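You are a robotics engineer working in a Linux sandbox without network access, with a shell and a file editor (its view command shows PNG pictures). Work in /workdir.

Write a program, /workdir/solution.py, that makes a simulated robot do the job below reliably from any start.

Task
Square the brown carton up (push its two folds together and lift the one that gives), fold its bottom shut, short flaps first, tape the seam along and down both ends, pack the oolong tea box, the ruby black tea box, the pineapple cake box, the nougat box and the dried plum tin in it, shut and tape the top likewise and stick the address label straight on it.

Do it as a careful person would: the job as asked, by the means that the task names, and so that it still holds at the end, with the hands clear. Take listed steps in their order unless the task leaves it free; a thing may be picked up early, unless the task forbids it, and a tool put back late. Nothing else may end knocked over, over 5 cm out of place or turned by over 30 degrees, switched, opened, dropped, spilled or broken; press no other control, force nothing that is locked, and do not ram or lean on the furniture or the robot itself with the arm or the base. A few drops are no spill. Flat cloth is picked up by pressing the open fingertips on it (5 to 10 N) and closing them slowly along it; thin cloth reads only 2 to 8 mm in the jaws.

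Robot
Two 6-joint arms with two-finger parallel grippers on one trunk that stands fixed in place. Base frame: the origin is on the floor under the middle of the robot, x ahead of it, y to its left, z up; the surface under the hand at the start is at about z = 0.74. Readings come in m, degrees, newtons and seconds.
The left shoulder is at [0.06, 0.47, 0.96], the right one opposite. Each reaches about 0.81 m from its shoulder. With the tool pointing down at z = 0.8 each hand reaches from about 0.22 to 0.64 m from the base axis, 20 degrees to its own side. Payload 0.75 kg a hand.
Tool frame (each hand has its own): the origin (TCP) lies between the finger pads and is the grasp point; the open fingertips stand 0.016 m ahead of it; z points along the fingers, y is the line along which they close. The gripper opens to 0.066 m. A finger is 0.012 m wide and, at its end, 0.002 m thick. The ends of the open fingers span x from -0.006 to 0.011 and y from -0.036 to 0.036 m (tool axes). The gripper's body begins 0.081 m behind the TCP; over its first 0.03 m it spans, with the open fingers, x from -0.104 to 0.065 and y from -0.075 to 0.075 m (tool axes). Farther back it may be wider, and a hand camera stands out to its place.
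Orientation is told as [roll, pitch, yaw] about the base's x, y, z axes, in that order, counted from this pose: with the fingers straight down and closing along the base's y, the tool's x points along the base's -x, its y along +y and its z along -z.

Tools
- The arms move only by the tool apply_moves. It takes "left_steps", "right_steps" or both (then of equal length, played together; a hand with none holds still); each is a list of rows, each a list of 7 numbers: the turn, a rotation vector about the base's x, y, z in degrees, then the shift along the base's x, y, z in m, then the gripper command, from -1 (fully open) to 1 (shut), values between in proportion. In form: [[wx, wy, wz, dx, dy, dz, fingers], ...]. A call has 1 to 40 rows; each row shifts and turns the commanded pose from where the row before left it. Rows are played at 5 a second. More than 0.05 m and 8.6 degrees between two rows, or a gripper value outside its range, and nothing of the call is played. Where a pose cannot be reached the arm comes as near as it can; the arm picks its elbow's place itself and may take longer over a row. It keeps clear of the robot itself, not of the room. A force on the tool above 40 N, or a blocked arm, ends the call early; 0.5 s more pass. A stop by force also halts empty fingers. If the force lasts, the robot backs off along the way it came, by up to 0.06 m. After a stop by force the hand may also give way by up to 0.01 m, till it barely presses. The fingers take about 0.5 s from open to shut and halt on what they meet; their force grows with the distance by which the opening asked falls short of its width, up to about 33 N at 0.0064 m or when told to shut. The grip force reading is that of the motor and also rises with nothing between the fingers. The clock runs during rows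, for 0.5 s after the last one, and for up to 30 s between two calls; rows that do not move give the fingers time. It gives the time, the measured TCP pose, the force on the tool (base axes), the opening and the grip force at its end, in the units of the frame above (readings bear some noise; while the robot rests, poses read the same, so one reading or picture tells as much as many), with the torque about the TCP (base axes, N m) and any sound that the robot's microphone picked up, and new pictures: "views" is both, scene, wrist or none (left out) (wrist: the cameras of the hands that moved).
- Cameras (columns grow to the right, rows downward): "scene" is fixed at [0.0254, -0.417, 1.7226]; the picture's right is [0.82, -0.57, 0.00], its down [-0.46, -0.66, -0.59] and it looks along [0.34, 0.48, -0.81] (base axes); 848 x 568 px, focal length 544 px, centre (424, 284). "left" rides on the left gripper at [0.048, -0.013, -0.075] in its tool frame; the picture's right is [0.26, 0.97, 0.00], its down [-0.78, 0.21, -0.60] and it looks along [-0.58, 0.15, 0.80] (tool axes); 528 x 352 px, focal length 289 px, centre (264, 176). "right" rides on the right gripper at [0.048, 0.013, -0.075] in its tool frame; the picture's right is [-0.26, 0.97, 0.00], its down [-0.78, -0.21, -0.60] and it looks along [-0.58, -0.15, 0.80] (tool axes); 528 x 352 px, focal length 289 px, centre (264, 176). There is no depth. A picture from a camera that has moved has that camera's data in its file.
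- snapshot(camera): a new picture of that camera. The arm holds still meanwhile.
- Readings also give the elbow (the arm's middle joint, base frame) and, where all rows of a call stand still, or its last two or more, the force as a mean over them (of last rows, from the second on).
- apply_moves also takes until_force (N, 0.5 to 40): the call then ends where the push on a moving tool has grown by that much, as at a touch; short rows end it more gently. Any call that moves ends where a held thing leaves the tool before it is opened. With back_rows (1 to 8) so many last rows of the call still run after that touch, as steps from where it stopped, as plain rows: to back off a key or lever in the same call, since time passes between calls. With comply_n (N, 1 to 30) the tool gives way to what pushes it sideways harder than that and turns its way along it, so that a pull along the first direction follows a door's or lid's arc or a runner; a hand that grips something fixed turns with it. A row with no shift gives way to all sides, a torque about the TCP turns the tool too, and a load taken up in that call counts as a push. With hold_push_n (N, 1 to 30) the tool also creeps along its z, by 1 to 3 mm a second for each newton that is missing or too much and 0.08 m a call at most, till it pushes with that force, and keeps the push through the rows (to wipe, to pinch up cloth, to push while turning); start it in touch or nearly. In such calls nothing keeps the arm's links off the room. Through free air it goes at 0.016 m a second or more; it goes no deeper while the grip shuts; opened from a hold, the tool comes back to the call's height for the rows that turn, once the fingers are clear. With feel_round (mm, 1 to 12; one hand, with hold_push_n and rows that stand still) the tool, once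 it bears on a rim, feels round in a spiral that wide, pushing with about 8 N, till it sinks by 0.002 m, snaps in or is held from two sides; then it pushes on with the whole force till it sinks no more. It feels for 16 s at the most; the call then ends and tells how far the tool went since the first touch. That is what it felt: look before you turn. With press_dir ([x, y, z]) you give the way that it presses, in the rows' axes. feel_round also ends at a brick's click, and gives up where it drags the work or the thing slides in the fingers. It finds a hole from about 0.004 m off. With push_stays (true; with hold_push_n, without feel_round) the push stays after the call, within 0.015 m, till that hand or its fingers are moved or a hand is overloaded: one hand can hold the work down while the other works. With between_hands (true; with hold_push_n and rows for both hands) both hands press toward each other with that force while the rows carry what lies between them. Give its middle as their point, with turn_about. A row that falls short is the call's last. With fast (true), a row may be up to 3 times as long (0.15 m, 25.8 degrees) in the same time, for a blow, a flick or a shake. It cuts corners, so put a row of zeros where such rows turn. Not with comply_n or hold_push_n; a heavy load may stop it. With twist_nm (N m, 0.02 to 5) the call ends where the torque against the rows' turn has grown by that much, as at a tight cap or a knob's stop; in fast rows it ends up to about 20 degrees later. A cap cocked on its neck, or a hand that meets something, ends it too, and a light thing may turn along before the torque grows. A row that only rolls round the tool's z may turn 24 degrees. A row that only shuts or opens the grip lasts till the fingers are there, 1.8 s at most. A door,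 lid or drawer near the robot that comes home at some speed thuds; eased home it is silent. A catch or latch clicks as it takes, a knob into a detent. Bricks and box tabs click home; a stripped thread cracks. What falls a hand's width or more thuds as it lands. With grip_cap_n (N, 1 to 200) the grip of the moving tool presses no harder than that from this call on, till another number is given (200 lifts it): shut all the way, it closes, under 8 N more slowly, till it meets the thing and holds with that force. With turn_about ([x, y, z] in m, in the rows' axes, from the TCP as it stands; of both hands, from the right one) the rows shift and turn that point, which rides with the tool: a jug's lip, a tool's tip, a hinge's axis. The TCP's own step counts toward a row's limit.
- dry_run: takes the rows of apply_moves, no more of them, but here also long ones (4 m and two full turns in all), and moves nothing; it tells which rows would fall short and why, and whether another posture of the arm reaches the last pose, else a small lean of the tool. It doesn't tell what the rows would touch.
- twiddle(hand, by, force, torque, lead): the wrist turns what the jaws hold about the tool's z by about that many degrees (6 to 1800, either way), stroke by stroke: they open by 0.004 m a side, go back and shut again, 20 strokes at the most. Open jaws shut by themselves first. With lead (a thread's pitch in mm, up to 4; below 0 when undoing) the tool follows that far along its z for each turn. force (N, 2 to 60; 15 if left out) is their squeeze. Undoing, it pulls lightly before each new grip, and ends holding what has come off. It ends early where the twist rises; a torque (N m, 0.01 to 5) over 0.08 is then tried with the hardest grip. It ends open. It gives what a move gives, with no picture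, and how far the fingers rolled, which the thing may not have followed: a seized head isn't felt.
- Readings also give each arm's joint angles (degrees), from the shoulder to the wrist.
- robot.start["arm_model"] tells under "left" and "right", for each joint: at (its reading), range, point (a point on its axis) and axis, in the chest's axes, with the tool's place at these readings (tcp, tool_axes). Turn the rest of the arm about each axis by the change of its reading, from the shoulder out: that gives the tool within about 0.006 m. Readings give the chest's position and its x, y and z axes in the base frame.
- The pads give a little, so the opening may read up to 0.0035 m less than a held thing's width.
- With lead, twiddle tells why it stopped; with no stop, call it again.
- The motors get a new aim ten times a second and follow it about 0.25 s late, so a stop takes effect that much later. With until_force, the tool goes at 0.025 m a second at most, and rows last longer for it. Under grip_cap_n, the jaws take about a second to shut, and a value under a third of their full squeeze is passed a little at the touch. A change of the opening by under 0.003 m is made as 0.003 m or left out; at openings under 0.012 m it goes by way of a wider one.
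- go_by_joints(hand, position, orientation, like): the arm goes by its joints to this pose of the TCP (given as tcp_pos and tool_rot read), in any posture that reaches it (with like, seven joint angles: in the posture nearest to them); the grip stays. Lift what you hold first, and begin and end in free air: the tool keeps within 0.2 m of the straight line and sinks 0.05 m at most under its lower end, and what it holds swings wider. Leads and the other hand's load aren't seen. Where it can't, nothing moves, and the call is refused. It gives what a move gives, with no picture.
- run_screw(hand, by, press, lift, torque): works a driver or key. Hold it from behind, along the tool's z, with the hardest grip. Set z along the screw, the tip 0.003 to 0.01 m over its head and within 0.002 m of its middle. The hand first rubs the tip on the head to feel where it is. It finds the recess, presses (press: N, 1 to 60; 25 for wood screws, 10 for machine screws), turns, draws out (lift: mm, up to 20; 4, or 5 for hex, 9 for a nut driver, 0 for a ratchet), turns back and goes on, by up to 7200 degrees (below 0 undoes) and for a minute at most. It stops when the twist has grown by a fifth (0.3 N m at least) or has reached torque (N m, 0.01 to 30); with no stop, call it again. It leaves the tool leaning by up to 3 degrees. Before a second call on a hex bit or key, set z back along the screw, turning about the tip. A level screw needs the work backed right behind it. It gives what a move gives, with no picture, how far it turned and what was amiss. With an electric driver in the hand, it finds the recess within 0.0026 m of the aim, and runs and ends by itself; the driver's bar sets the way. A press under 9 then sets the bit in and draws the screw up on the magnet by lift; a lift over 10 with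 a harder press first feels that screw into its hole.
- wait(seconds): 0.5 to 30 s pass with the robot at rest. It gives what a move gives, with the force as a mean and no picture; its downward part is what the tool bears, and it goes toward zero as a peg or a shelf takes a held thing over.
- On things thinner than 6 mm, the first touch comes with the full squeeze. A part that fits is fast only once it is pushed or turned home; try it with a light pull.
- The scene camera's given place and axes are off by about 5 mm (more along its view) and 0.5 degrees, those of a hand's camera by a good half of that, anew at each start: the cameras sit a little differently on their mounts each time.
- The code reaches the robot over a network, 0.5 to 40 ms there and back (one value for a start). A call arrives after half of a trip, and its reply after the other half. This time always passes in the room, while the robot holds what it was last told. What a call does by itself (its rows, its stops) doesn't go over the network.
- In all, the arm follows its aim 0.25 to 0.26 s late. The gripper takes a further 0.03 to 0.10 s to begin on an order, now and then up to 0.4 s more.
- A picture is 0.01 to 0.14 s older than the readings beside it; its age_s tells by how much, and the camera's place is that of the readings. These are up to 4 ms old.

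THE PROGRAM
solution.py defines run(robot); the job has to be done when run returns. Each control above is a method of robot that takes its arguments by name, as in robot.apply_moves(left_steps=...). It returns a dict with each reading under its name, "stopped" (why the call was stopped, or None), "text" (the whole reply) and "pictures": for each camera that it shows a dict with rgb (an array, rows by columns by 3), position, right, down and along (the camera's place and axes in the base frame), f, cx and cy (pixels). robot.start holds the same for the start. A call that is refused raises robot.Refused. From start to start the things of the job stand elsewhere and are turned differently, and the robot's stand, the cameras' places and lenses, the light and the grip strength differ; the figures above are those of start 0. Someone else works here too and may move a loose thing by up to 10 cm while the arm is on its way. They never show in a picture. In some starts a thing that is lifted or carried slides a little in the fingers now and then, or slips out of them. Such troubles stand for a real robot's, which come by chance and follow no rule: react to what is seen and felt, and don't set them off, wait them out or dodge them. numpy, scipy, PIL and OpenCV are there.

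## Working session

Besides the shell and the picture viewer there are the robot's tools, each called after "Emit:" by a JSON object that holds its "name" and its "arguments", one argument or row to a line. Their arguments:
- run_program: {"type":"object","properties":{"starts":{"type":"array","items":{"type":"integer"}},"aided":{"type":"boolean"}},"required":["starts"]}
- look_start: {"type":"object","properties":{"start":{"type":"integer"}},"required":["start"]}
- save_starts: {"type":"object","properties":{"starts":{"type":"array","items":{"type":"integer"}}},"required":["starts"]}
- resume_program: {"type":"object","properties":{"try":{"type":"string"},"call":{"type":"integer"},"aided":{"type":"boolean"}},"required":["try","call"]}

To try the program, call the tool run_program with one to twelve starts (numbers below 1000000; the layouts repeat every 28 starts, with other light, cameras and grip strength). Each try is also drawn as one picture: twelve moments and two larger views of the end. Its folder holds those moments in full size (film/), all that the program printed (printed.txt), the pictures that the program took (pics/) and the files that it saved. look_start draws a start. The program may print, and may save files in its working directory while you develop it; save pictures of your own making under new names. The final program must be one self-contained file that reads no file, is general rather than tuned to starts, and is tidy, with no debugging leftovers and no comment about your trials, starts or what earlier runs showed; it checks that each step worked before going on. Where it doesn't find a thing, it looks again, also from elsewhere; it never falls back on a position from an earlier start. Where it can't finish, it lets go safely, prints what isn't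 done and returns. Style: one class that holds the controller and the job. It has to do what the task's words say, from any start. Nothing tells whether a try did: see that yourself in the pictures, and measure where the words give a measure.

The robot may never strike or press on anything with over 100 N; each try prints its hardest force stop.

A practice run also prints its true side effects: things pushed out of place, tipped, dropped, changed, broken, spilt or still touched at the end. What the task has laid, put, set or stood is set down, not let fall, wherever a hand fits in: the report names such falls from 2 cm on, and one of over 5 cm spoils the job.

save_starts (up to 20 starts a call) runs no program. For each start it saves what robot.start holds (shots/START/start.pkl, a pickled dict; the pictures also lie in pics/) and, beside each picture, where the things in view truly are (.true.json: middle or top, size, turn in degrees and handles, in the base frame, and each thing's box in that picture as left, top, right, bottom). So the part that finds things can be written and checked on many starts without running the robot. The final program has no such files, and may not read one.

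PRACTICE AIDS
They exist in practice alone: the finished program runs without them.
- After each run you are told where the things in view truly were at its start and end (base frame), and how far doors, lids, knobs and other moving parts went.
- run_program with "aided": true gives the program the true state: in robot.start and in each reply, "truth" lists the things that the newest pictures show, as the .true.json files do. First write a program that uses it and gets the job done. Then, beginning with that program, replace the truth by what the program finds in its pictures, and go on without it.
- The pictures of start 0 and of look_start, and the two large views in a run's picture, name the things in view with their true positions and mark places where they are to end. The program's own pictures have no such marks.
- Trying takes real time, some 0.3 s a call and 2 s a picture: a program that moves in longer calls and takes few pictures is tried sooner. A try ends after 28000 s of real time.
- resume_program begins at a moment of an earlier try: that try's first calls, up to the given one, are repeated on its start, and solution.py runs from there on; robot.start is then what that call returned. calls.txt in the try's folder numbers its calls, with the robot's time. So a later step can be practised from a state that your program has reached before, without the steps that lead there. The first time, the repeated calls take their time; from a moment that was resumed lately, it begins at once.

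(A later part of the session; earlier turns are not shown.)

```bash
cd /workdir; ls; ls src dev runs | head -120; cat solution.py; cat build.sh show.sh
```

```text
build.sh
crop.py
dev
last.sh
mont.py
pics
runs
shots
show.sh
solution.py
src
start0
v
dev:
__pycache__
built.py
cal.py
dev.py
errfit.py
fake.py
grip_view.py
lib.py
rect.py
sfm.py
sfm_036.pkl
steps.py
t_turn.py
tour.py
truth.py

runs:
000_x
003_start0
004_start0
005_start0
006_start0
007_start0
008_start0
009_start0
010_start0
011_start0
012_start0
013_start0
014_start0
015_start0
016_start0
017_start0
018_start0
019_start0
020_start0
021_start0
022_start0
023_start0
024_start0
025_start0
026_start0
027_start0
028_start0
029_start0
030_start0
031_start0
032_start0
033_start0
034_start0
035_start0
036_start0
037_start0
038_start0
039_start0
040_start0
041_start0
042_start0
043_start0
044_start0
045_start0
046_start0
047_start0
048_start0
049_start0
050_start0
051_start0
052_start0
053_start0
054_start0
055_start0
056_start0
057_start0
058_start0
059_start0
059_start16
059_start23
059_start4
060_start0

src:
a_head.py
b_vision.py
c_ctl.py
import sys; sys.path.insert(0,'/workdir/dev')
from steps import *
def run(robot):
    b=surveyed(robot);b.see();t=b.truth['brown carton'];F=shift(*t['centre'][:2],0)@turn(Z,t['yaw']+90)
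    def fin(h,y,z,r): return F@shift(0,y,z)@turn(Y,-12)@tip((0,0,0),bearing(-90*SIDE[h],90-r),-X)
    b.opening.update(left=0,right=0)
    b.go('above',left=fin('left',.13,.84,10),right=fin('right',-.275,.84,20))
    b.go('near',left=fin('left',.125,.755,10),right=fin('right',-.275,.755,20),speed=.08);b.settle(*HANDS);b.st()
    b.go('table',left=fin('left',.125,.7395,10),right=fin('right',-.275,.741,20),speed=.03)
    for p in(0,.008,.016,.024):
        b.go(f'push{p}',left=fin('left',.113-p,.7395,10),right=fin('right',-.263+p,.741,20),speed=.03);b.see()
    b.save('pushed')
    for a,p in((6,.024),(12,.024),(20,.022),(30,.02),(45,.018),(60,.016),(75,.014),(90,.012),(100,.012),(70,.004),(50,0),(35,-.01)):
        k=max(0,F[1,3]-.06)*(1-cos(a))
        b.go(f'a{a}',left=fin('left',.113-p-k,.7395,10),right=fin('right',-.113-.15*cos(a)+p-k,.7435+.15*sin(a)-.008-.014*sin(a)**4,20),speed=.03);b.see(pic=a in(30,100,35))
    pickle.dump(b.recs,open('recs.pkl','wb'));b.save('open')
#!/bin/bash
cd /workdir; cat $(ls src/*.py | sort) > dev/built.py
#!/bin/bash
# show.sh x0 y0 x1 y1 cols width : log + cropped montage of newest run's scene pictures
cd /workdir; d=$(ls -d runs/* | tail -1); echo $d; cut -c1-${CW:-250} $d/out.txt; tail -${PT:-4} $d/printed.txt
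python3 - "$@" <<P
import sys,glob
from PIL import Image,ImageDraw
x0,y0,x1,y1,cols,w=map(int,sys.argv[1:7]);fs=sorted(glob.glob('$d/p[0-9]*.png'));h=w*(y1-y0)//(x1-x0)
M=Image.new('RGB',(w*cols,h*max(1,-(-len(fs)//cols))))
for i,f in enumerate(fs):
    im=Image.open(f);im=im.crop((x0,y0,x1,y1)).resize((w,h),Image.LANCZOS) if 'scene' in f else im.resize((w,min(h,w*2//3)),Image.LANCZOS)
    ImageDraw.Draw(im).text((3,3),f.split('/')[-1],fill=(255,255,0));M.paste(im,(w*(i%cols),h*(i//cols)))
M.save('v/m.png')
P
```

```bash
cd /workdir; cat src/a_head.py src/b_vision.py
```

```text
"""Erects a flat carton, tapes its bottom, packs it, tapes its top and labels it."""
import itertools
import re

import cv2
import numpy as np
from scipy import sparse
from scipy.optimize import least_squares
from scipy.spatial.transform import Rotation

HANDS = ("left", "right")
SIDE = {"left": 1, "right": -1}
X, Y, Z = np.eye(3)
TABLE = 0.74

# Arm: link lengths, joint ranges, and the lag of its soft joints (degrees).
UPPER_ARM = np.array([0.06, 0.0, 0.3])
FOREARM = 0.3
HAND = 0.1998
STRETCH = 0.597
LOW = np.array([-175.0, -104, 2, -175, -105, -175])
HIGH = np.array([175.0, 70, 178, 175, 126, 175])
FRICTION = np.array([0.22, 0.43, 0.50, 0.32, 0.25, 0.27])
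FRICTION_PER_NM = np.array([0, 0.085, 0, 0, 0, 0])
SAG_PER_NM = np.array([0, 0.17, 0.09, 0.53, 0.47, 0])
OPEN = 0.066

# Postures of the left arm (mirrored for the right one) that show each joint's error to its camera.
SURVEY = np.array([(15, -30, 145, -105, 45, -95), (-50, 5, 60, -20, 85, -70), (25, 15, 115, -75, 110, -5),
                   (-55, -35, 145, 35, 25, -30), (20, 5, 140, -90, 105, 40), (-55, 5, 65, 30, 105, 55),
                   (25, 10, 110, -60, 90, 85), (-55, 0, 50, 30, 85, 145), (-50, -40, 140, 95, 45, 40),
                   (-45, 15, 55, -10, 80, -80)], float)
# How far the cameras' mounts (left, right, scene: degrees, m) and the joints' zeros (degrees) may be off.
SPREAD = np.r_[np.repeat([0.25, 0.003, 0.25, 0.003, 0.5, 0.006], 3), [1.2, 0.4, 0.5, 2.5, 1.5, 1.8] * 2]
REST = np.array([-5, -25, 115, 0, 90, -5], float)


class Trouble(Exception):
    """A step did not work out."""


def vec(*values):
    return np.array(values, float)


def unit(v):
    v = np.asarray(v, float)
    return v / np.linalg.norm(v, axis=-1, keepdims=True)


def sin(degrees):
    return np.sin(np.radians(degrees))


def cos(degrees):
    return np.cos(np.radians(degrees))


def wrap(degrees, period=360):
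    return (degrees + period / 2) % period - period / 2


def pose(position=(0, 0, 0), axes=None):
    T = np.eye(4)
    T[:3, 3] = position
    if axes is not None:
        T[:3, :3] = axes
    return T


def shift(x=0.0, y=0.0, z=0.0):
    return pose((x, y, z))


def turn(axis, degrees):
    x, y, z = axis
    K = np.array([[0, -z, y], [z, 0, -x], [-y, x, 0]])
    return pose(axes=np.eye(3) + sin(degrees) * K + (1 - cos(degrees)) * K @ K)


def turn_about(point, axis, degrees):
    return pose(point) @ turn(axis, degrees) @ pose(-np.asarray(point))


def inverse(T):
    return pose(-T[:3, :3].T @ T[:3, 3], T[:3, :3].T)


def apply(T, points):
    return np.asarray(points, float) @ T[:3, :3].T + T[:3, 3]


def yaw_of(T):
    return np.degrees(np.arctan2(T[1, 0], T[0, 0]))


def difference(A, B):
    """Turn (rotation vector, degrees) and shift that lead from pose A to pose B."""
    rotation = Rotation.from_matrix(B[:3, :3] @ A[:3, :3].T).as_rotvec(degrees=True)
    return np.r_[rotation, B[:3, 3] - A[:3, 3]]


def advanced(A, step):
    return pose(A[:3, 3] + step[3:], Rotation.from_rotvec(step[:3], degrees=True).as_matrix() @ A[:3, :3])


def tool(point, along, camera, depth=0.0):
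    """Hand pose with the fingers pointing `along`, the camera's side toward `camera`,
    and the point `depth` ahead of the TCP at `point`."""
    z = unit(along)
    y = unit(np.cross(z, camera))
    return pose(np.asarray(point) - depth * z, np.column_stack([np.cross(y, z), y, z]))


def tip(point, along, camera, press=None):
    """Hand pose with the fingers' end at `point`, or with its leading edge there when moving along `press`."""
    T = tool(point, along, camera, 0.016) @ shift(x=-0.0025)
    return T if press is None else pose(-0.0085 * abs(T[:3, 0] @ press) * press) @ T


DOWN = tool((0, 0, 0), -Z, -X)


def links(hand, q):
    """TCP pose, and each joint's axis and a point on it."""
    shoulder = shift(0.06, 0.47 * SIDE[hand], 0.96) @ turn(Z, q[0])
    elbow = shoulder @ turn(Y, q[1]) @ pose(UPPER_ARM) @ turn(Y, q[2])
    wrist = elbow @ shift(z=FOREARM) @ turn(Z, q[3])
    tcp = wrist @ turn(Y, q[4]) @ turn(Z, q[5]) @ shift(z=HAND)
    axes = np.array([Z, shoulder[:3, 1], shoulder[:3, 1], elbow[:3, 2], wrist[:3, 1], tcp[:3, 2]])
    return tcp, axes, np.array([T[:3, 3] for T in (shoulder, shoulder, elbow, wrist, wrist, wrist)])


def forward(hand, q):
    return links(hand, q)[0]


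def postures(hand, T):
    """The two wrist postures for a TCP pose, and how much nearer it is than full stretch."""
    w = T[:3, 3] - HAND * T[:3, 2] - (0.06, 0.47 * SIDE[hand], 0.96)
    upper = np.linalg.norm(UPPER_ARM)
    crank = np.degrees(np.arctan2(UPPER_ARM[0], UPPER_ARM[2]))
    bend = np.degrees(np.arccos(np.clip((w @ w - upper ** 2 - FOREARM ** 2) / (2 * upper * FOREARM), -1, 1)))
    lift = np.degrees(np.arctan2(np.hypot(w[0], w[1]), w[2])
                      - np.arctan2(FOREARM * sin(bend), upper + FOREARM * cos(bend)))
    arm = [np.degrees(np.arctan2(w[1], w[0])), lift - crank, bend + crank]
    M = inverse(turn(Z, arm[0]) @ turn(Y, lift + bend)) @ T
    a, b, c = np.degrees([np.arctan2(M[1, 2], M[0, 2]), np.arccos(np.clip(M[2, 2], -1, 1)),
                          np.arctan2(M[2, 1], -M[2, 0])])
    return [vec(*arm, a, b, c), vec(*arm, wrap(a + 180), -b, wrap(c + 180))], STRETCH - np.linalg.norm(w)


def follow(hand, q, path):
    """Joint angles along closely spaced poses, and the least room that the joints keep (degrees)."""
    angles, room = [], 90.0
    for T in path:
        options, slack = postures(hand, T)
        q = min((q + wrap(o - q) for o in options), key=lambda o: np.abs(o - q).sum())
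        room = min(room, (q - LOW).min(), (HIGH - q).min(), slack * 1000)
        angles.append(q)
    return angles, room


def subdivide(start, goals, step=0.02, angle=5.0):
    path = []
    for goal in goals:
        d = difference(start, goal)
        n = int(max(np.linalg.norm(d[:3]) / angle, np.linalg.norm(d[3:]) / step)) + 1
        path += [advanced(start, d * k / n) for k in range(1, n + 1)]
        start = goal
    return path


def gravity_torques(hand, q):
    tcp, axes, points = links(hand, q)
    masses = [(1, (points[1] + points[2]) / 2, 0.8), (2, (points[2] + points[3]) / 2, 0.8),
              (4, apply(tcp, (0, 0, -0.16)), 0.4), (5, apply(tcp, (-0.012, 0, -0.105)), 0.6)]
    return sum((np.cross(at - points, -9.8 * kg * Z) * axes).sum(1) * (np.arange(6) <= last)
               for last, at, kg in masses)


# ---------------------------------------------------------------------- cameras
# A view is a dict: rgb, pose (camera to base), f and centre (pixels).


def camera_pose(picture):
    axes = np.column_stack([picture["right"], picture["down"], picture["along"]])
    return pose(picture["position"], Rotation.from_matrix(axes).as_matrix())


def project(view, points):
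    """Pixels of points, and their depth."""
    local = apply(inverse(view["pose"]), points)
    return view["centre"] + view["f"] * local[..., :2] / np.maximum(local[..., 2:], 0.01), local[..., 2]


def sight(view, pixels):
    """Directions in which pixels look."""
    flat = (np.asarray(pixels, float) - view["centre"]) / view["f"]
    return unit(np.concatenate([flat, np.ones_like(flat[..., :1])], -1) @ view["pose"][:3, :3].T)


def feature_tracks(views):
    """Features seen in three or more views: each sighting's view, feature and pixel."""
    sift, pixels, marks = cv2.SIFT_create(1500, contrastThreshold=0.02), [], []
    for view in views:
        lit = cv2.dilate(view["rgb"].max(2), np.ones((9, 9))) > 90
        keys, found = sift.detectAndCompute(cv2.cvtColor(view["rgb"], cv2.COLOR_RGB2GRAY), np.uint8(lit))
        pixels.append(np.array([key.pt for key in keys]) - 0.25)
        marks.append(np.sqrt(found / found.sum(1, keepdims=True)))
    first, pairs = np.cumsum([0] + [len(p) for p in pixels]), []
    for i, j in itertools.combinations(range(len(views)), 2):
        likeness = marks[i] @ marks[j].T
        a, b = np.arange(len(likeness)), likeness.argmax(1)
        second, best = np.partition(likeness, -2, 1)[:, -2:].T
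        across = unit(np.cross(sight(views[i], pixels[i]), views[j]["pose"][:3, 3] - views[i]["pose"][:3, 3]))
        keep = ((likeness.argmax(0)[b] == a) & (1 - best < 0.6 * (1 - second))
                & (np.abs((across * sight(views[j], pixels[j][b])).sum(1)) < 0.2)
                & (np.linalg.norm(pixels[i] - pixels[j][b], axis=1) > 6))
        a, b = a[keep], b[keep]
        if len(a) >= 12:
            flat = [(pixels[k][n] - views[k]["centre"]) / views[k]["f"] for k, n in ((i, a), (j, b))]
            agree = cv2.findEssentialMat(*flat, np.eye(3), cv2.RANSAC, 0.999, 0.0035)[1]
            if agree is not None and agree.sum() >= 12:
                pairs.append(np.c_[first[i] + a, first[j] + b][agree.ravel() > 0])
    if not pairs:
        raise Trouble("the cameras find nothing to calibrate on")
    pairs = np.concatenate(pairs)
    graph = sparse.coo_matrix((np.ones(len(pairs)), tuple(pairs.T)), shape=(first[-1], first[-1]))
    feature = sparse.csgraph.connected_components(graph, directed=False)[1]
    keep = np.bincount(feature)[feature] >= 3
    seen_in = np.repeat(np.arange(len(views)), np.diff(first))
    return seen_in[keep], np.unique(feature[keep], return_inverse=True)[1], np.concatenate(pixels)[keep]


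def bundle(views, cameras, spread):
    """Bundle adjustment of the errors (zero, give or take `spread`) that `cameras` turns into the views' poses.
    Returns them with their covariance."""
    seen_in, feature, pixels = feature_tracks(views)
    f = np.array([view["f"] for view in views])[seen_in, None]
    flat = (pixels - np.array([view["centre"] for view in views])[seen_in]) / f
    n, errors = len(views), np.zeros(len(spread))
    per_feature = sparse.csr_matrix((np.ones(len(feature)), (feature, np.arange(len(feature)))))
    play = np.tile([0.08, 0.08, 0.08, 0.0006, 0.0006, 0.0006], n)
    wobble, poses = np.zeros(6 * n), cameras(errors)
    basis = np.array([np.concatenate([difference(a, b) for a, b in zip(poses, cameras(0.1 * step))])
                      for step in np.diag(spread)]).T / 0.1
    basis = np.c_[basis, np.diag(play)]
    for scale in (30, 30, 20, 15, 10, 7, 5, 3, 2, 1.5, 1, 1, 0.8, 0.8, 0.8, 0.8):
        poses = np.array([advanced(T, w) for T, w in zip(cameras(errors), wobble.reshape(n, 6))])[seen_in]
        axes, eyes = poses[:, :3, :3], poses[:, :3, 3]
        if scale == 30:
            rays = unit(np.einsum("nij,nj->ni", axes, np.c_[flat, np.ones(len(flat))]))
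            off = np.eye(3) - rays[:, :, None] * rays[:, None, :]
            points = np.linalg.solve((per_feature @ off.reshape(-1, 9)).reshape(-1, 3, 3) + 1e-6 * np.eye(3),
                                     (per_feature @ np.einsum("nij,nj->ni", off, eyes))[..., None])[..., 0]
        offset = points[feature] - eyes
        local = np.einsum("nji,nj->ni", axes, offset)
        depth = np.maximum(local[:, 2:], 0.05)
        miss = (local[:, :2] / depth - flat) * f
        weight = (local[:, 2:] > 0.15) / scale / (1 + (miss ** 2).sum(1, keepdims=True) / scale ** 2)
        by_point = axes.transpose(0, 2, 1)[:, :2] - (local[:, :2] / depth)[:, :, None] * axes[:, None, :, 2]
        by_point *= (weight * f / depth)[:, :, None]
        by_view = np.zeros((len(feature), 2, n, 6))
        by_view[np.arange(len(feature)), :, seen_in] = np.dstack(
            [np.radians(np.cross(by_point, offset[:, None])), -by_point])
        rows = np.dstack([by_view.reshape(-1, 2, 6 * n), (weight * miss)[:, :, None]])
        mixed = (per_feature @ (by_point.transpose(0, 2, 1) @ rows).reshape(len(rows), -1)).reshape(len(points), 3, -1)
        own = (per_feature @ (by_point.transpose(0, 2, 1) @ by_point).reshape(-1, 9)).reshape(-1, 3, 3)
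        solved = np.linalg.solve(own + np.eye(3) * (10 + 1e-5 * np.einsum("nii->n", own))[:, None, None], mixed)
        normal = np.tensordot(rows, rows, ((0, 1), (0, 1))) - np.tensordot(mixed, solved, ((0, 1), (0, 1)))
        covariance = np.linalg.inv(basis.T @ normal[:-1, :-1] @ basis + np.eye(basis.shape[1]))
        step = -covariance @ (basis.T @ normal[:-1, -1] + np.r_[errors / spread, wobble / play])
        points -= solved @ np.r_[basis @ step, 1]
        errors, wobble = errors + spread * step[:len(spread)], wobble + play * step[len(spread):]
    DEBUG.update(n=np.bincount(seen_in, (miss ** 2).sum(1) < 2, n), med=np.median(np.linalg.norm(miss, axis=1)), wob=wobble.reshape(n, 6), points=points)
    return errors, covariance[:len(spread), :len(spread)] * np.outer(spread, spread)


DEBUG = {}
```

```bash
cd /workdir; cat src/c_ctl.py; cat dev/dev.py
```

```text
class Job:
    """The controller and the job. Poses are true ones; the joints' zero errors are taken out here."""

    def __init__(self, robot):
        self.robot = robot
        self.reading = robot.start
        self.zero = {hand: np.zeros(6) for hand in HANDS}
        self.trim = {hand: np.zeros(6) for hand in HANDS}
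        self.heading = {hand: np.zeros(6) for hand in HANDS}
        self.opening = {hand: OPEN for hand in HANDS}
        self.sent = {hand: self.read_pose(hand) for hand in HANDS}
        self.plan = {hand: self.joints(hand) for hand in HANDS}
        self.mount = {}

    # ------------------------------------------------------------------ motion

    def call(self, name, **arguments):
        reply = getattr(self.robot, name)(**arguments)
        if "time_s" in reply:
            self.reading = reply
        return reply

    @staticmethod
    def joint_signs(hand):
        return vec(-1, 1, 1, -1, 1, -1) if hand == "left" else np.ones(6)

    def read_pose(self, hand):
        rotation = Rotation.from_euler("xyz", self.reading[hand + "_tool_rot"], degrees=True)
        return pose(self.reading[hand + "_tcp_pos"], rotation.as_matrix() @ DOWN[:3, :3])

    def joints(self, hand):
        rough = np.delete(self.reading[hand + "_joint angles"], 2) * self.joint_signs(hand)
        fine = follow(hand, rough, [self.read_pose(hand)])[0][0]
        return (fine if np.abs(fine - rough).max() < 1 else rough) + self.zero[hand]

    def where(self, hand):
        return forward(hand, self.joints(hand))

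    def aim(self, hand):
        return forward(hand, self.plan[hand])

    def width(self, hand):
        return self.reading[hand + "_gripper_width"]

    def command(self, hand, q, previous):
        """The pose to ask for so that the soft, rubbing joints come to rest at the angles q."""
        moving = np.abs(q - previous) > 0.01
        self.heading[hand] = np.where(moving, np.sign(q - previous), self.heading[hand])
        torque = gravity_torques(hand, q)
        lead = self.heading[hand] * (FRICTION + FRICTION_PER_NM * np.abs(torque)) - SAG_PER_NM * torque
        return forward(hand, q - self.zero[hand] + lead + self.trim[hand])

    def move(self, left=None, right=None, speed=0.12, spin=30.0, dwell=0, **options):
        """Takes the hands through their poses in step. Returns why it stopped, or None."""
        goals = {hand: [g] if isinstance(g, np.ndarray) else list(g)
                 for hand, g in zip(HANDS, (left, right)) if g is not None}
        paths = {hand: [self.aim(hand)] for hand in goals}
        for leg in range(max(map(len, goals.values()))):
            starts = {hand: path[-1] for hand, path in paths.items()}
            steps = {hand: difference(starts[hand], g[min(leg, len(g) - 1)]) for hand, g in goals.items()}
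            seconds = max(max(np.linalg.norm(s[:3]) / spin, np.linalg.norm(s[3:]) / speed) for s in steps.values())
            n = int(5 * seconds) + 1
            for hand, path in paths.items():
                path += [advanced(starts[hand], steps[hand] * k / n) for k in range(1, n + 1)]
        angles = {}
        for hand, path in paths.items():
            angles[hand], room = follow(hand, self.plan[hand], path[1:])
            if room < -3:
                raise Trouble(f"the {hand} hand cannot reach")
            angles[hand] += angles[hand][-1:] * dwell
        return self.play(angles, **options)

    def play(self, angles, **options):
        """Plays joint angles as rows, splitting what is too long for one row."""
        marks = {hand: [(self.sent[hand], self.plan[hand])] for hand in angles}
        for row in zip(*angles.values()):
            row = dict(zip(angles, row))
            starts = {hand: marks[hand][-1] for hand in row}
            steps = {hand: difference(starts[hand][0], self.command(hand, q, starts[hand][1]))
                     for hand, q in row.items()}
            n = 1 + int(max(max(np.linalg.norm(s[:3]) / 8.4, np.linalg.norm(s[3:]) / 0.049) for s in steps.values()))
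            for hand, q in row.items():
                marks[hand] += [(advanced(starts[hand][0], steps[hand] * k / n), q) for k in range(1, n + 1)]
        for first in range(0, len(next(iter(marks.values()))) - 1, 40):
            parts = {hand: m[first:first + 41] for hand, m in marks.items()}
            rows = {hand + "_steps": [[*difference(a[0], b[0]).tolist(), 1 - 2 * self.opening[hand] / OPEN]
                                      for a, b in zip(part, part[1:])] for hand, part in parts.items()}
            reply = self.call("apply_moves", **rows, **options)
            short = [hand for hand in parts if f"{hand} hand out of reach" in reply["text"]]
            for hand, part in parts.items():
                self.sent[hand], self.plan[hand] = part[-1]
                if reply["stopped"] or hand in short:
                    self.rejoin(hand, [mark[0] for mark in part], reply["stopped"] or "")
            if reply["stopped"] or short:
                return reply["stopped"] or "out of reach"
        return None

    def rejoin(self, hand, commands, why):
        """After a call that ended early, takes up the pose that the robot now holds as its command."""
        self.plan[hand] = self.joints(hand)
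        self.sent[hand] = self.read_pose(hand)
        row = re.search(r"row (\d+)", why)
        if row and "row's line" in why:
            last = min(int(row.group(1)), len(commands) - 1)
            line = subdivide(commands[max(last - 3, 0)], commands[max(last - 2, 1):last + 1], 0.0005)
            self.sent[hand] = min(line, key=lambda T: np.linalg.norm(T[:3, 3] - self.sent[hand][:3, 3]))

    def settle(self, *hands, within=0.002):
        """Trims the commands until hands in free air rest where they are meant to."""
        for _ in range(3):
            off = [hand for hand in hands if np.linalg.norm(difference(self.where(hand), self.aim(hand))[3:]) > within]
            if not off:
                return
            for hand in off:
                error = np.clip(self.plan[hand] - self.joints(hand), -2, 2)
                lagging = (error * self.heading[hand] >= 0) | (np.abs(error) < 0.1)
                self.trim[hand] = self.trim[hand] + np.where(lagging, error, 0.5 * error)
                self.heading[hand] = np.where(lagging, self.heading[hand], np.sign(error))
            self.play({hand: [self.plan[hand]] for hand in off})

    def jaws(self, left=None, right=None, **options):
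        openings = {hand: o for hand, o in zip(HANDS, (left, right)) if o is not None}
        self.opening.update(openings)
        self.play({hand: [self.plan[hand]] * 3 for hand in openings}, **options)

    def swing(self, hand, q):
        """Goes by the joints to the angles q."""
        self.trim[hand] = np.zeros(6)
        goal = self.command(hand, q, self.plan[hand])
        euler = Rotation.from_matrix(goal[:3, :3] @ DOWN[:3, :3].T).as_euler("xyz", degrees=True)
        self.call("go_by_joints", hand=hand, position=goal[:3, 3].tolist(), orientation=euler.tolist(),
                  like=np.insert(q * self.joint_signs(hand), 2, 0).tolist())
        self.sent[hand], self.plan[hand] = goal, q

    def glide(self, left=None, right=None, **options):
        """Takes the arms evenly to these joint angles (the right arm's are given as the left one's mirror image)."""
        goals = {hand: q * (1 if hand == "left" else self.joint_signs("left"))
                 for hand, q in zip(HANDS, (left, right)) if q is not None}
        n = 2 + int(max(np.abs(q - self.plan[hand]).max() for hand, q in goals.items()) / 8)
        return self.play({hand: [*np.linspace(self.plan[hand], q, n)[1:], q, q] for hand, q in goals.items()}, **options)

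    # ------------------------------------------------------------------ seeing

    def view(self, camera):
        picture = self.call("snapshot", camera=camera)["pictures"][camera]
        if camera not in self.mount:
            carrier = self.read_pose(camera) if camera in HANDS else pose()
            self.mount[camera] = inverse(carrier) @ camera_pose(picture)
        view = dict(camera=camera, rgb=picture["rgb"], f=picture["f"], pose=self.mount[camera],
                    centre=vec(picture["cx"], picture["cy"]) - 0.5)
        if camera in HANDS:
            view.update(joints=self.joints(camera), pose=self.where(camera) @ self.mount[camera])
        return view

    def survey(self):
        self.glide(REST, REST)
        views = []
        for k in range(len(SURVEY)):
            self.glide(SURVEY[k], SURVEY[k ^ 1])
            views += [self.view(hand) for hand in HANDS]
        self.glide(REST, REST)
        return views + [self.view("scene")]

    def calibrate(self, views):
        """Finds the joints' zero errors and the cameras' true places from pictures of the room."""
        def unpack(errors):
            parts = errors.reshape(5, 6)
            return (dict(zip(HANDS, parts[3:])),
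                    {name: advanced(self.mount[name], e) for name, e in zip((*HANDS, "scene"), parts)})

        def cameras(errors):
            zero, mount = unpack(errors)
            return [forward(v["camera"], v["joints"] + zero[v["camera"]]) @ mount[v["camera"]]
                    if "joints" in v else mount["scene"] for v in views]

        errors, covariance = bundle(views, cameras, SPREAD)
        for view, T in zip(views, cameras(errors)):
            view["pose"] = T
        self.zero, self.mount = unpack(errors)
        for hand in HANDS:
            self.plan[hand] = self.plan[hand] + self.zero[hand]
        return errors, covariance

import sys,os,pickle,time
sys.path.insert(0,'/workdir/dev')
from built import *
from PIL import Image
np.set_printoptions(precision=4,suppress=True,linewidth=200)
_out=[]
def log(*a):
    if not _out: _out.append(open('out.txt','w'))
    _out[0].write(' '.join(map(str,a))+'\n');_out[0].flush()
def I(a): return '('+','.join(str(int(round(x))) for x in a)+')'
FAKE=bool(os.environ.get('FAKE'))
GUN='red tape gun';GC=vec(-.1415,.0505,0);GH=vec(-.2346,.0323,0)
class Dev(Job):
    def __init__(s,robot,state=None):
        s.n=0;s.k=0;s.truth={};s.say=None;s.verbose=True
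        super().__init__(robot)
        if state:
            d=pickle.load(open(state if state[0]=='/' else f'/workdir/runs/{state}.pkl','rb'));s.__dict__.update(d['job']);s.k=0;s.recs=[]
        s.lg=open('log.txt','w');s.note(robot.start)
    def note(s,r):
        if r.get('truth'): s.truth={**s.truth,**{t['name']:t for t in r['truth']}};s.fresh={t['name'] for t in r['truth']}
    def save(s,name):
        j={k:v for k,v in s.__dict__.items() if k not in('robot','lg','reading','told')}
        pickle.dump(dict(job=j,n=s.n,r={k:v for k,v in s.reading.items() if k!='pictures'},truth=s.truth),open(f'st_{name}.pkl','wb'));log('SAVED',name,'call',s.n)
    def call(s,name,**kw):
        r=super().call(name,**kw);s.n+=1;s.note(r)
        s.lg.write(f'--- {s.n} {name} { {k:v for k,v in kw.items() if "steps" not in k} }\n{r["text"]}\n');s.lg.flush()
        ex=[l for l in r['text'].split('\n') if 'stopped' in l or 'out of reach' in l or 'sound' in l or 'heard' in l]
        if ex: log(f'  [{s.n}] !!',' | '.join(ex).replace("the force on the tool changed by as much as was asked; the commanded pose now lies on the row's line, as far along as the tool got",'TOUCH')[:220])
        return r
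    def rec(s):
        for h in HANDS:
            q=s.joints(h)-s.zero[h];c=follow(h,q,[s.sent[h]])[0][0];T,ax,pt=links(h,q)
            s.__dict__.setdefault('recs',[]).append((h,q,c,np.cross(ax,T[:3,3]-pt)@s.reading[h+'_force']+ax@s.reading[h+'_wrist_torque']))
    def st(s,tag='',hands=HANDS):
        o=f'[{s.n}] {s.reading["time_s"]:.0f}s {tag} '
        for h in hands:
            d=difference(s.aim(h),s.where(h));o+=f"{h[0]}:{I(s.where(h)[:3,3]*1000)} "+(f"q{I(s.plan[h])} m{follow(h,s.plan[h],[s.aim(h)])[1]:.0f} " if FAKE else f"e{I(d[3:]*1000)} r{I(d[:3])} F{I(s.reading[h+'_force'])} w{s.width(h)*1000:.0f} ")
        log(o)
    def go(s,tag=None,**kw):
        r=s.move(**kw);s.rec()
        if tag is not None: s.st(tag,[h for h in HANDS if kw.get(h) is not None])
        return r
    def pic(s,cam,name=''):
        r=s.call('snapshot',camera=cam);p=r['pictures'][cam];s.k+=1;name=f'p{s.k:02d}_{name}_{cam}'
        Image.fromarray(p['rgb']).save(name+'.png')
        pickle.dump(dict(pic=p,r={k:v for k,v in s.reading.items() if k!='pictures'},truth=r.get('truth'),zero=s.zero),open(name+'.pkl','wb'))
        return p
    def see(s,tag='',pic=False,cam='scene'):
        s.pic(cam) if pic else s.call('snapshot',camera=cam)
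        if FAKE: return
        o='';old=s.__dict__.setdefault('told',{})
        for n,t in sorted(s.truth.items()):
            if n not in s.fresh or n==GUN or 'inside' in n: continue
            if 'now' in t:
                if abs(t['now']-old.get(n,90 if 'wall' in n else 0))>1.5: o+=f"{''.join(w[0] for w in n.replace('back','K').split()[2:])}={t['now']:.0f} ";old[n]=t['now']
            elif 'centre' in t:
                v=vec(*t['centre'],t['yaw']/1000,t.get('tilt',0)/1000)
                if n not in old and n!='brown carton': old[n]=v
                if np.abs(v-old.get(n,0)).max()>.0015: o+=f"{n.split()[-2] if 'box' in n else n.split()[-1]}{I(v*1000)} ";old[n]=v
        o+=s.gunsay() if getattr(s,'armed',0) else ''
        if o: log('     ',tag,o)
    def box(s):
        """frame at the table under the standing carton's middle; x toward its back wall"""
        t=s.truth['brown carton'];B=turn(Z,t['yaw']+90);c=vec(*t['centre'])+.0768*B[:3,0]
        return shift(c[0],c[1],0)@B
    def gunpose(s,h='right'):
        t=s.truth[GUN];c=vec(*t['centre']);hd=vec(*t['handles'][0]);T=s.where(h)
        G0=(T@s.gin)[:3,:3] if getattr(s,'gin',None) is not None else np.column_stack([T[:3,2],T[:3,1],-T[:3,0]])
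        vr=lambda w:Rotation.from_rotvec(w,degrees=True).as_matrix()
        def f(w):
            G=vr(w)@G0;e=wrap(np.degrees(np.arctan2(G[1,0],G[0,0]))-t['yaw'])
            return np.r_[(G@(GC-GH)-(c-hd))/.0005,(np.degrees(np.arccos(np.clip(G[2,2],-1,1)))-t['tilt'])/.4,e*np.hypot(G[0,0],G[1,0])/.4*(abs(G[2,0])<.9),w/8]
        G=vr(least_squares(f,np.zeros(3)).x)@G0;G=pose((c-G@GC+hd-G@GH)/2,G);s.gin=inverse(T)@G
        return G
    def gunsay(s):
        if FAKE or GUN not in s.fresh: return 'no gun'
        G=s.gunpose();Gi=s.gin;B=getattr(s,'B',np.eye(4));L=inverse(B)@G
        return f"GUN {I(L[:3,3]*1000)} phi={np.degrees(np.arctan2(-L[2,0],L[1,0])):.0f} bank={np.degrees(np.arcsin(L[2,2])):.0f} skew={np.degrees(np.arcsin(-L[1,2])):.0f} | b={np.degrees(np.arctan2(-Gi[0,0],Gi[2,0])):.0f} p={np.degrees(np.arcsin(Gi[1,0])):.1f} in{I(Gi[:3,3]*1000)}"
    def reach(s,h,goal,then=(),tag='reach'):
        qs,room=follow(h,s.plan[h],subdivide(s.aim(h),[goal,*then]))
        if room>5 and min(abs(q[4]) for q in qs[:len(subdivide(s.aim(h),[goal]))])>10: return s.go(tag,**{h:goal})
        q=max(postures(h,goal)[0],key=lambda q:follow(h,q,subdivide(goal,[goal,*then]))[1]);s.swing(h,q);s.st(tag+' by joints',[h])
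def gunframe(p,phi):
    """gun pose in a carton frame for travel toward -y"""
    return pose(p,np.column_stack([vec(0,cos(phi),-sin(phi)),vec(0,sin(phi),cos(phi)),X]))

def upright(b):
    t=b.truth['brown carton inside'];return shift(*t['top'][:2],0)@turn(Z,wrap(t['yaw']+90,180))

def surveyed(robot):
    """Dev with calibration; runs the survey unless resumed right after it"""
    import glob
    if robot.start['time_s']<1:
        b=Dev(robot);views=b.survey();pickle.dump(dict(views=views,mount=b.mount,truth=b.truth),open('survey.pkl','wb'));b.save('surveyed')
    else:
        d=find(robot,'surveyed');b=Dev(robot,d+'/st_surveyed');views=pickle.load(open(f'/workdir/runs/{d}/survey.pkl','rb'))['views']
    if not FAKE: b.calibrate(views)
    return b
def find(robot,name='*'):
    import glob
    for f in sorted(glob.glob(f'/workdir/runs/*/st_{name}.pkl'),reverse=True):
        r=pickle.load(open(f,'rb')).get('r')
        if r and abs(r['time_s']-robot.start['time_s'])<.3 and all(np.allclose(r[h+'_tcp_pos'],robot.start[h+'_tcp_pos'],atol=3e-4) for h in HANDS):
            return f.split('/')[-2] if name!='*' else f[14:-4]
    raise Exception('no saved state')
```

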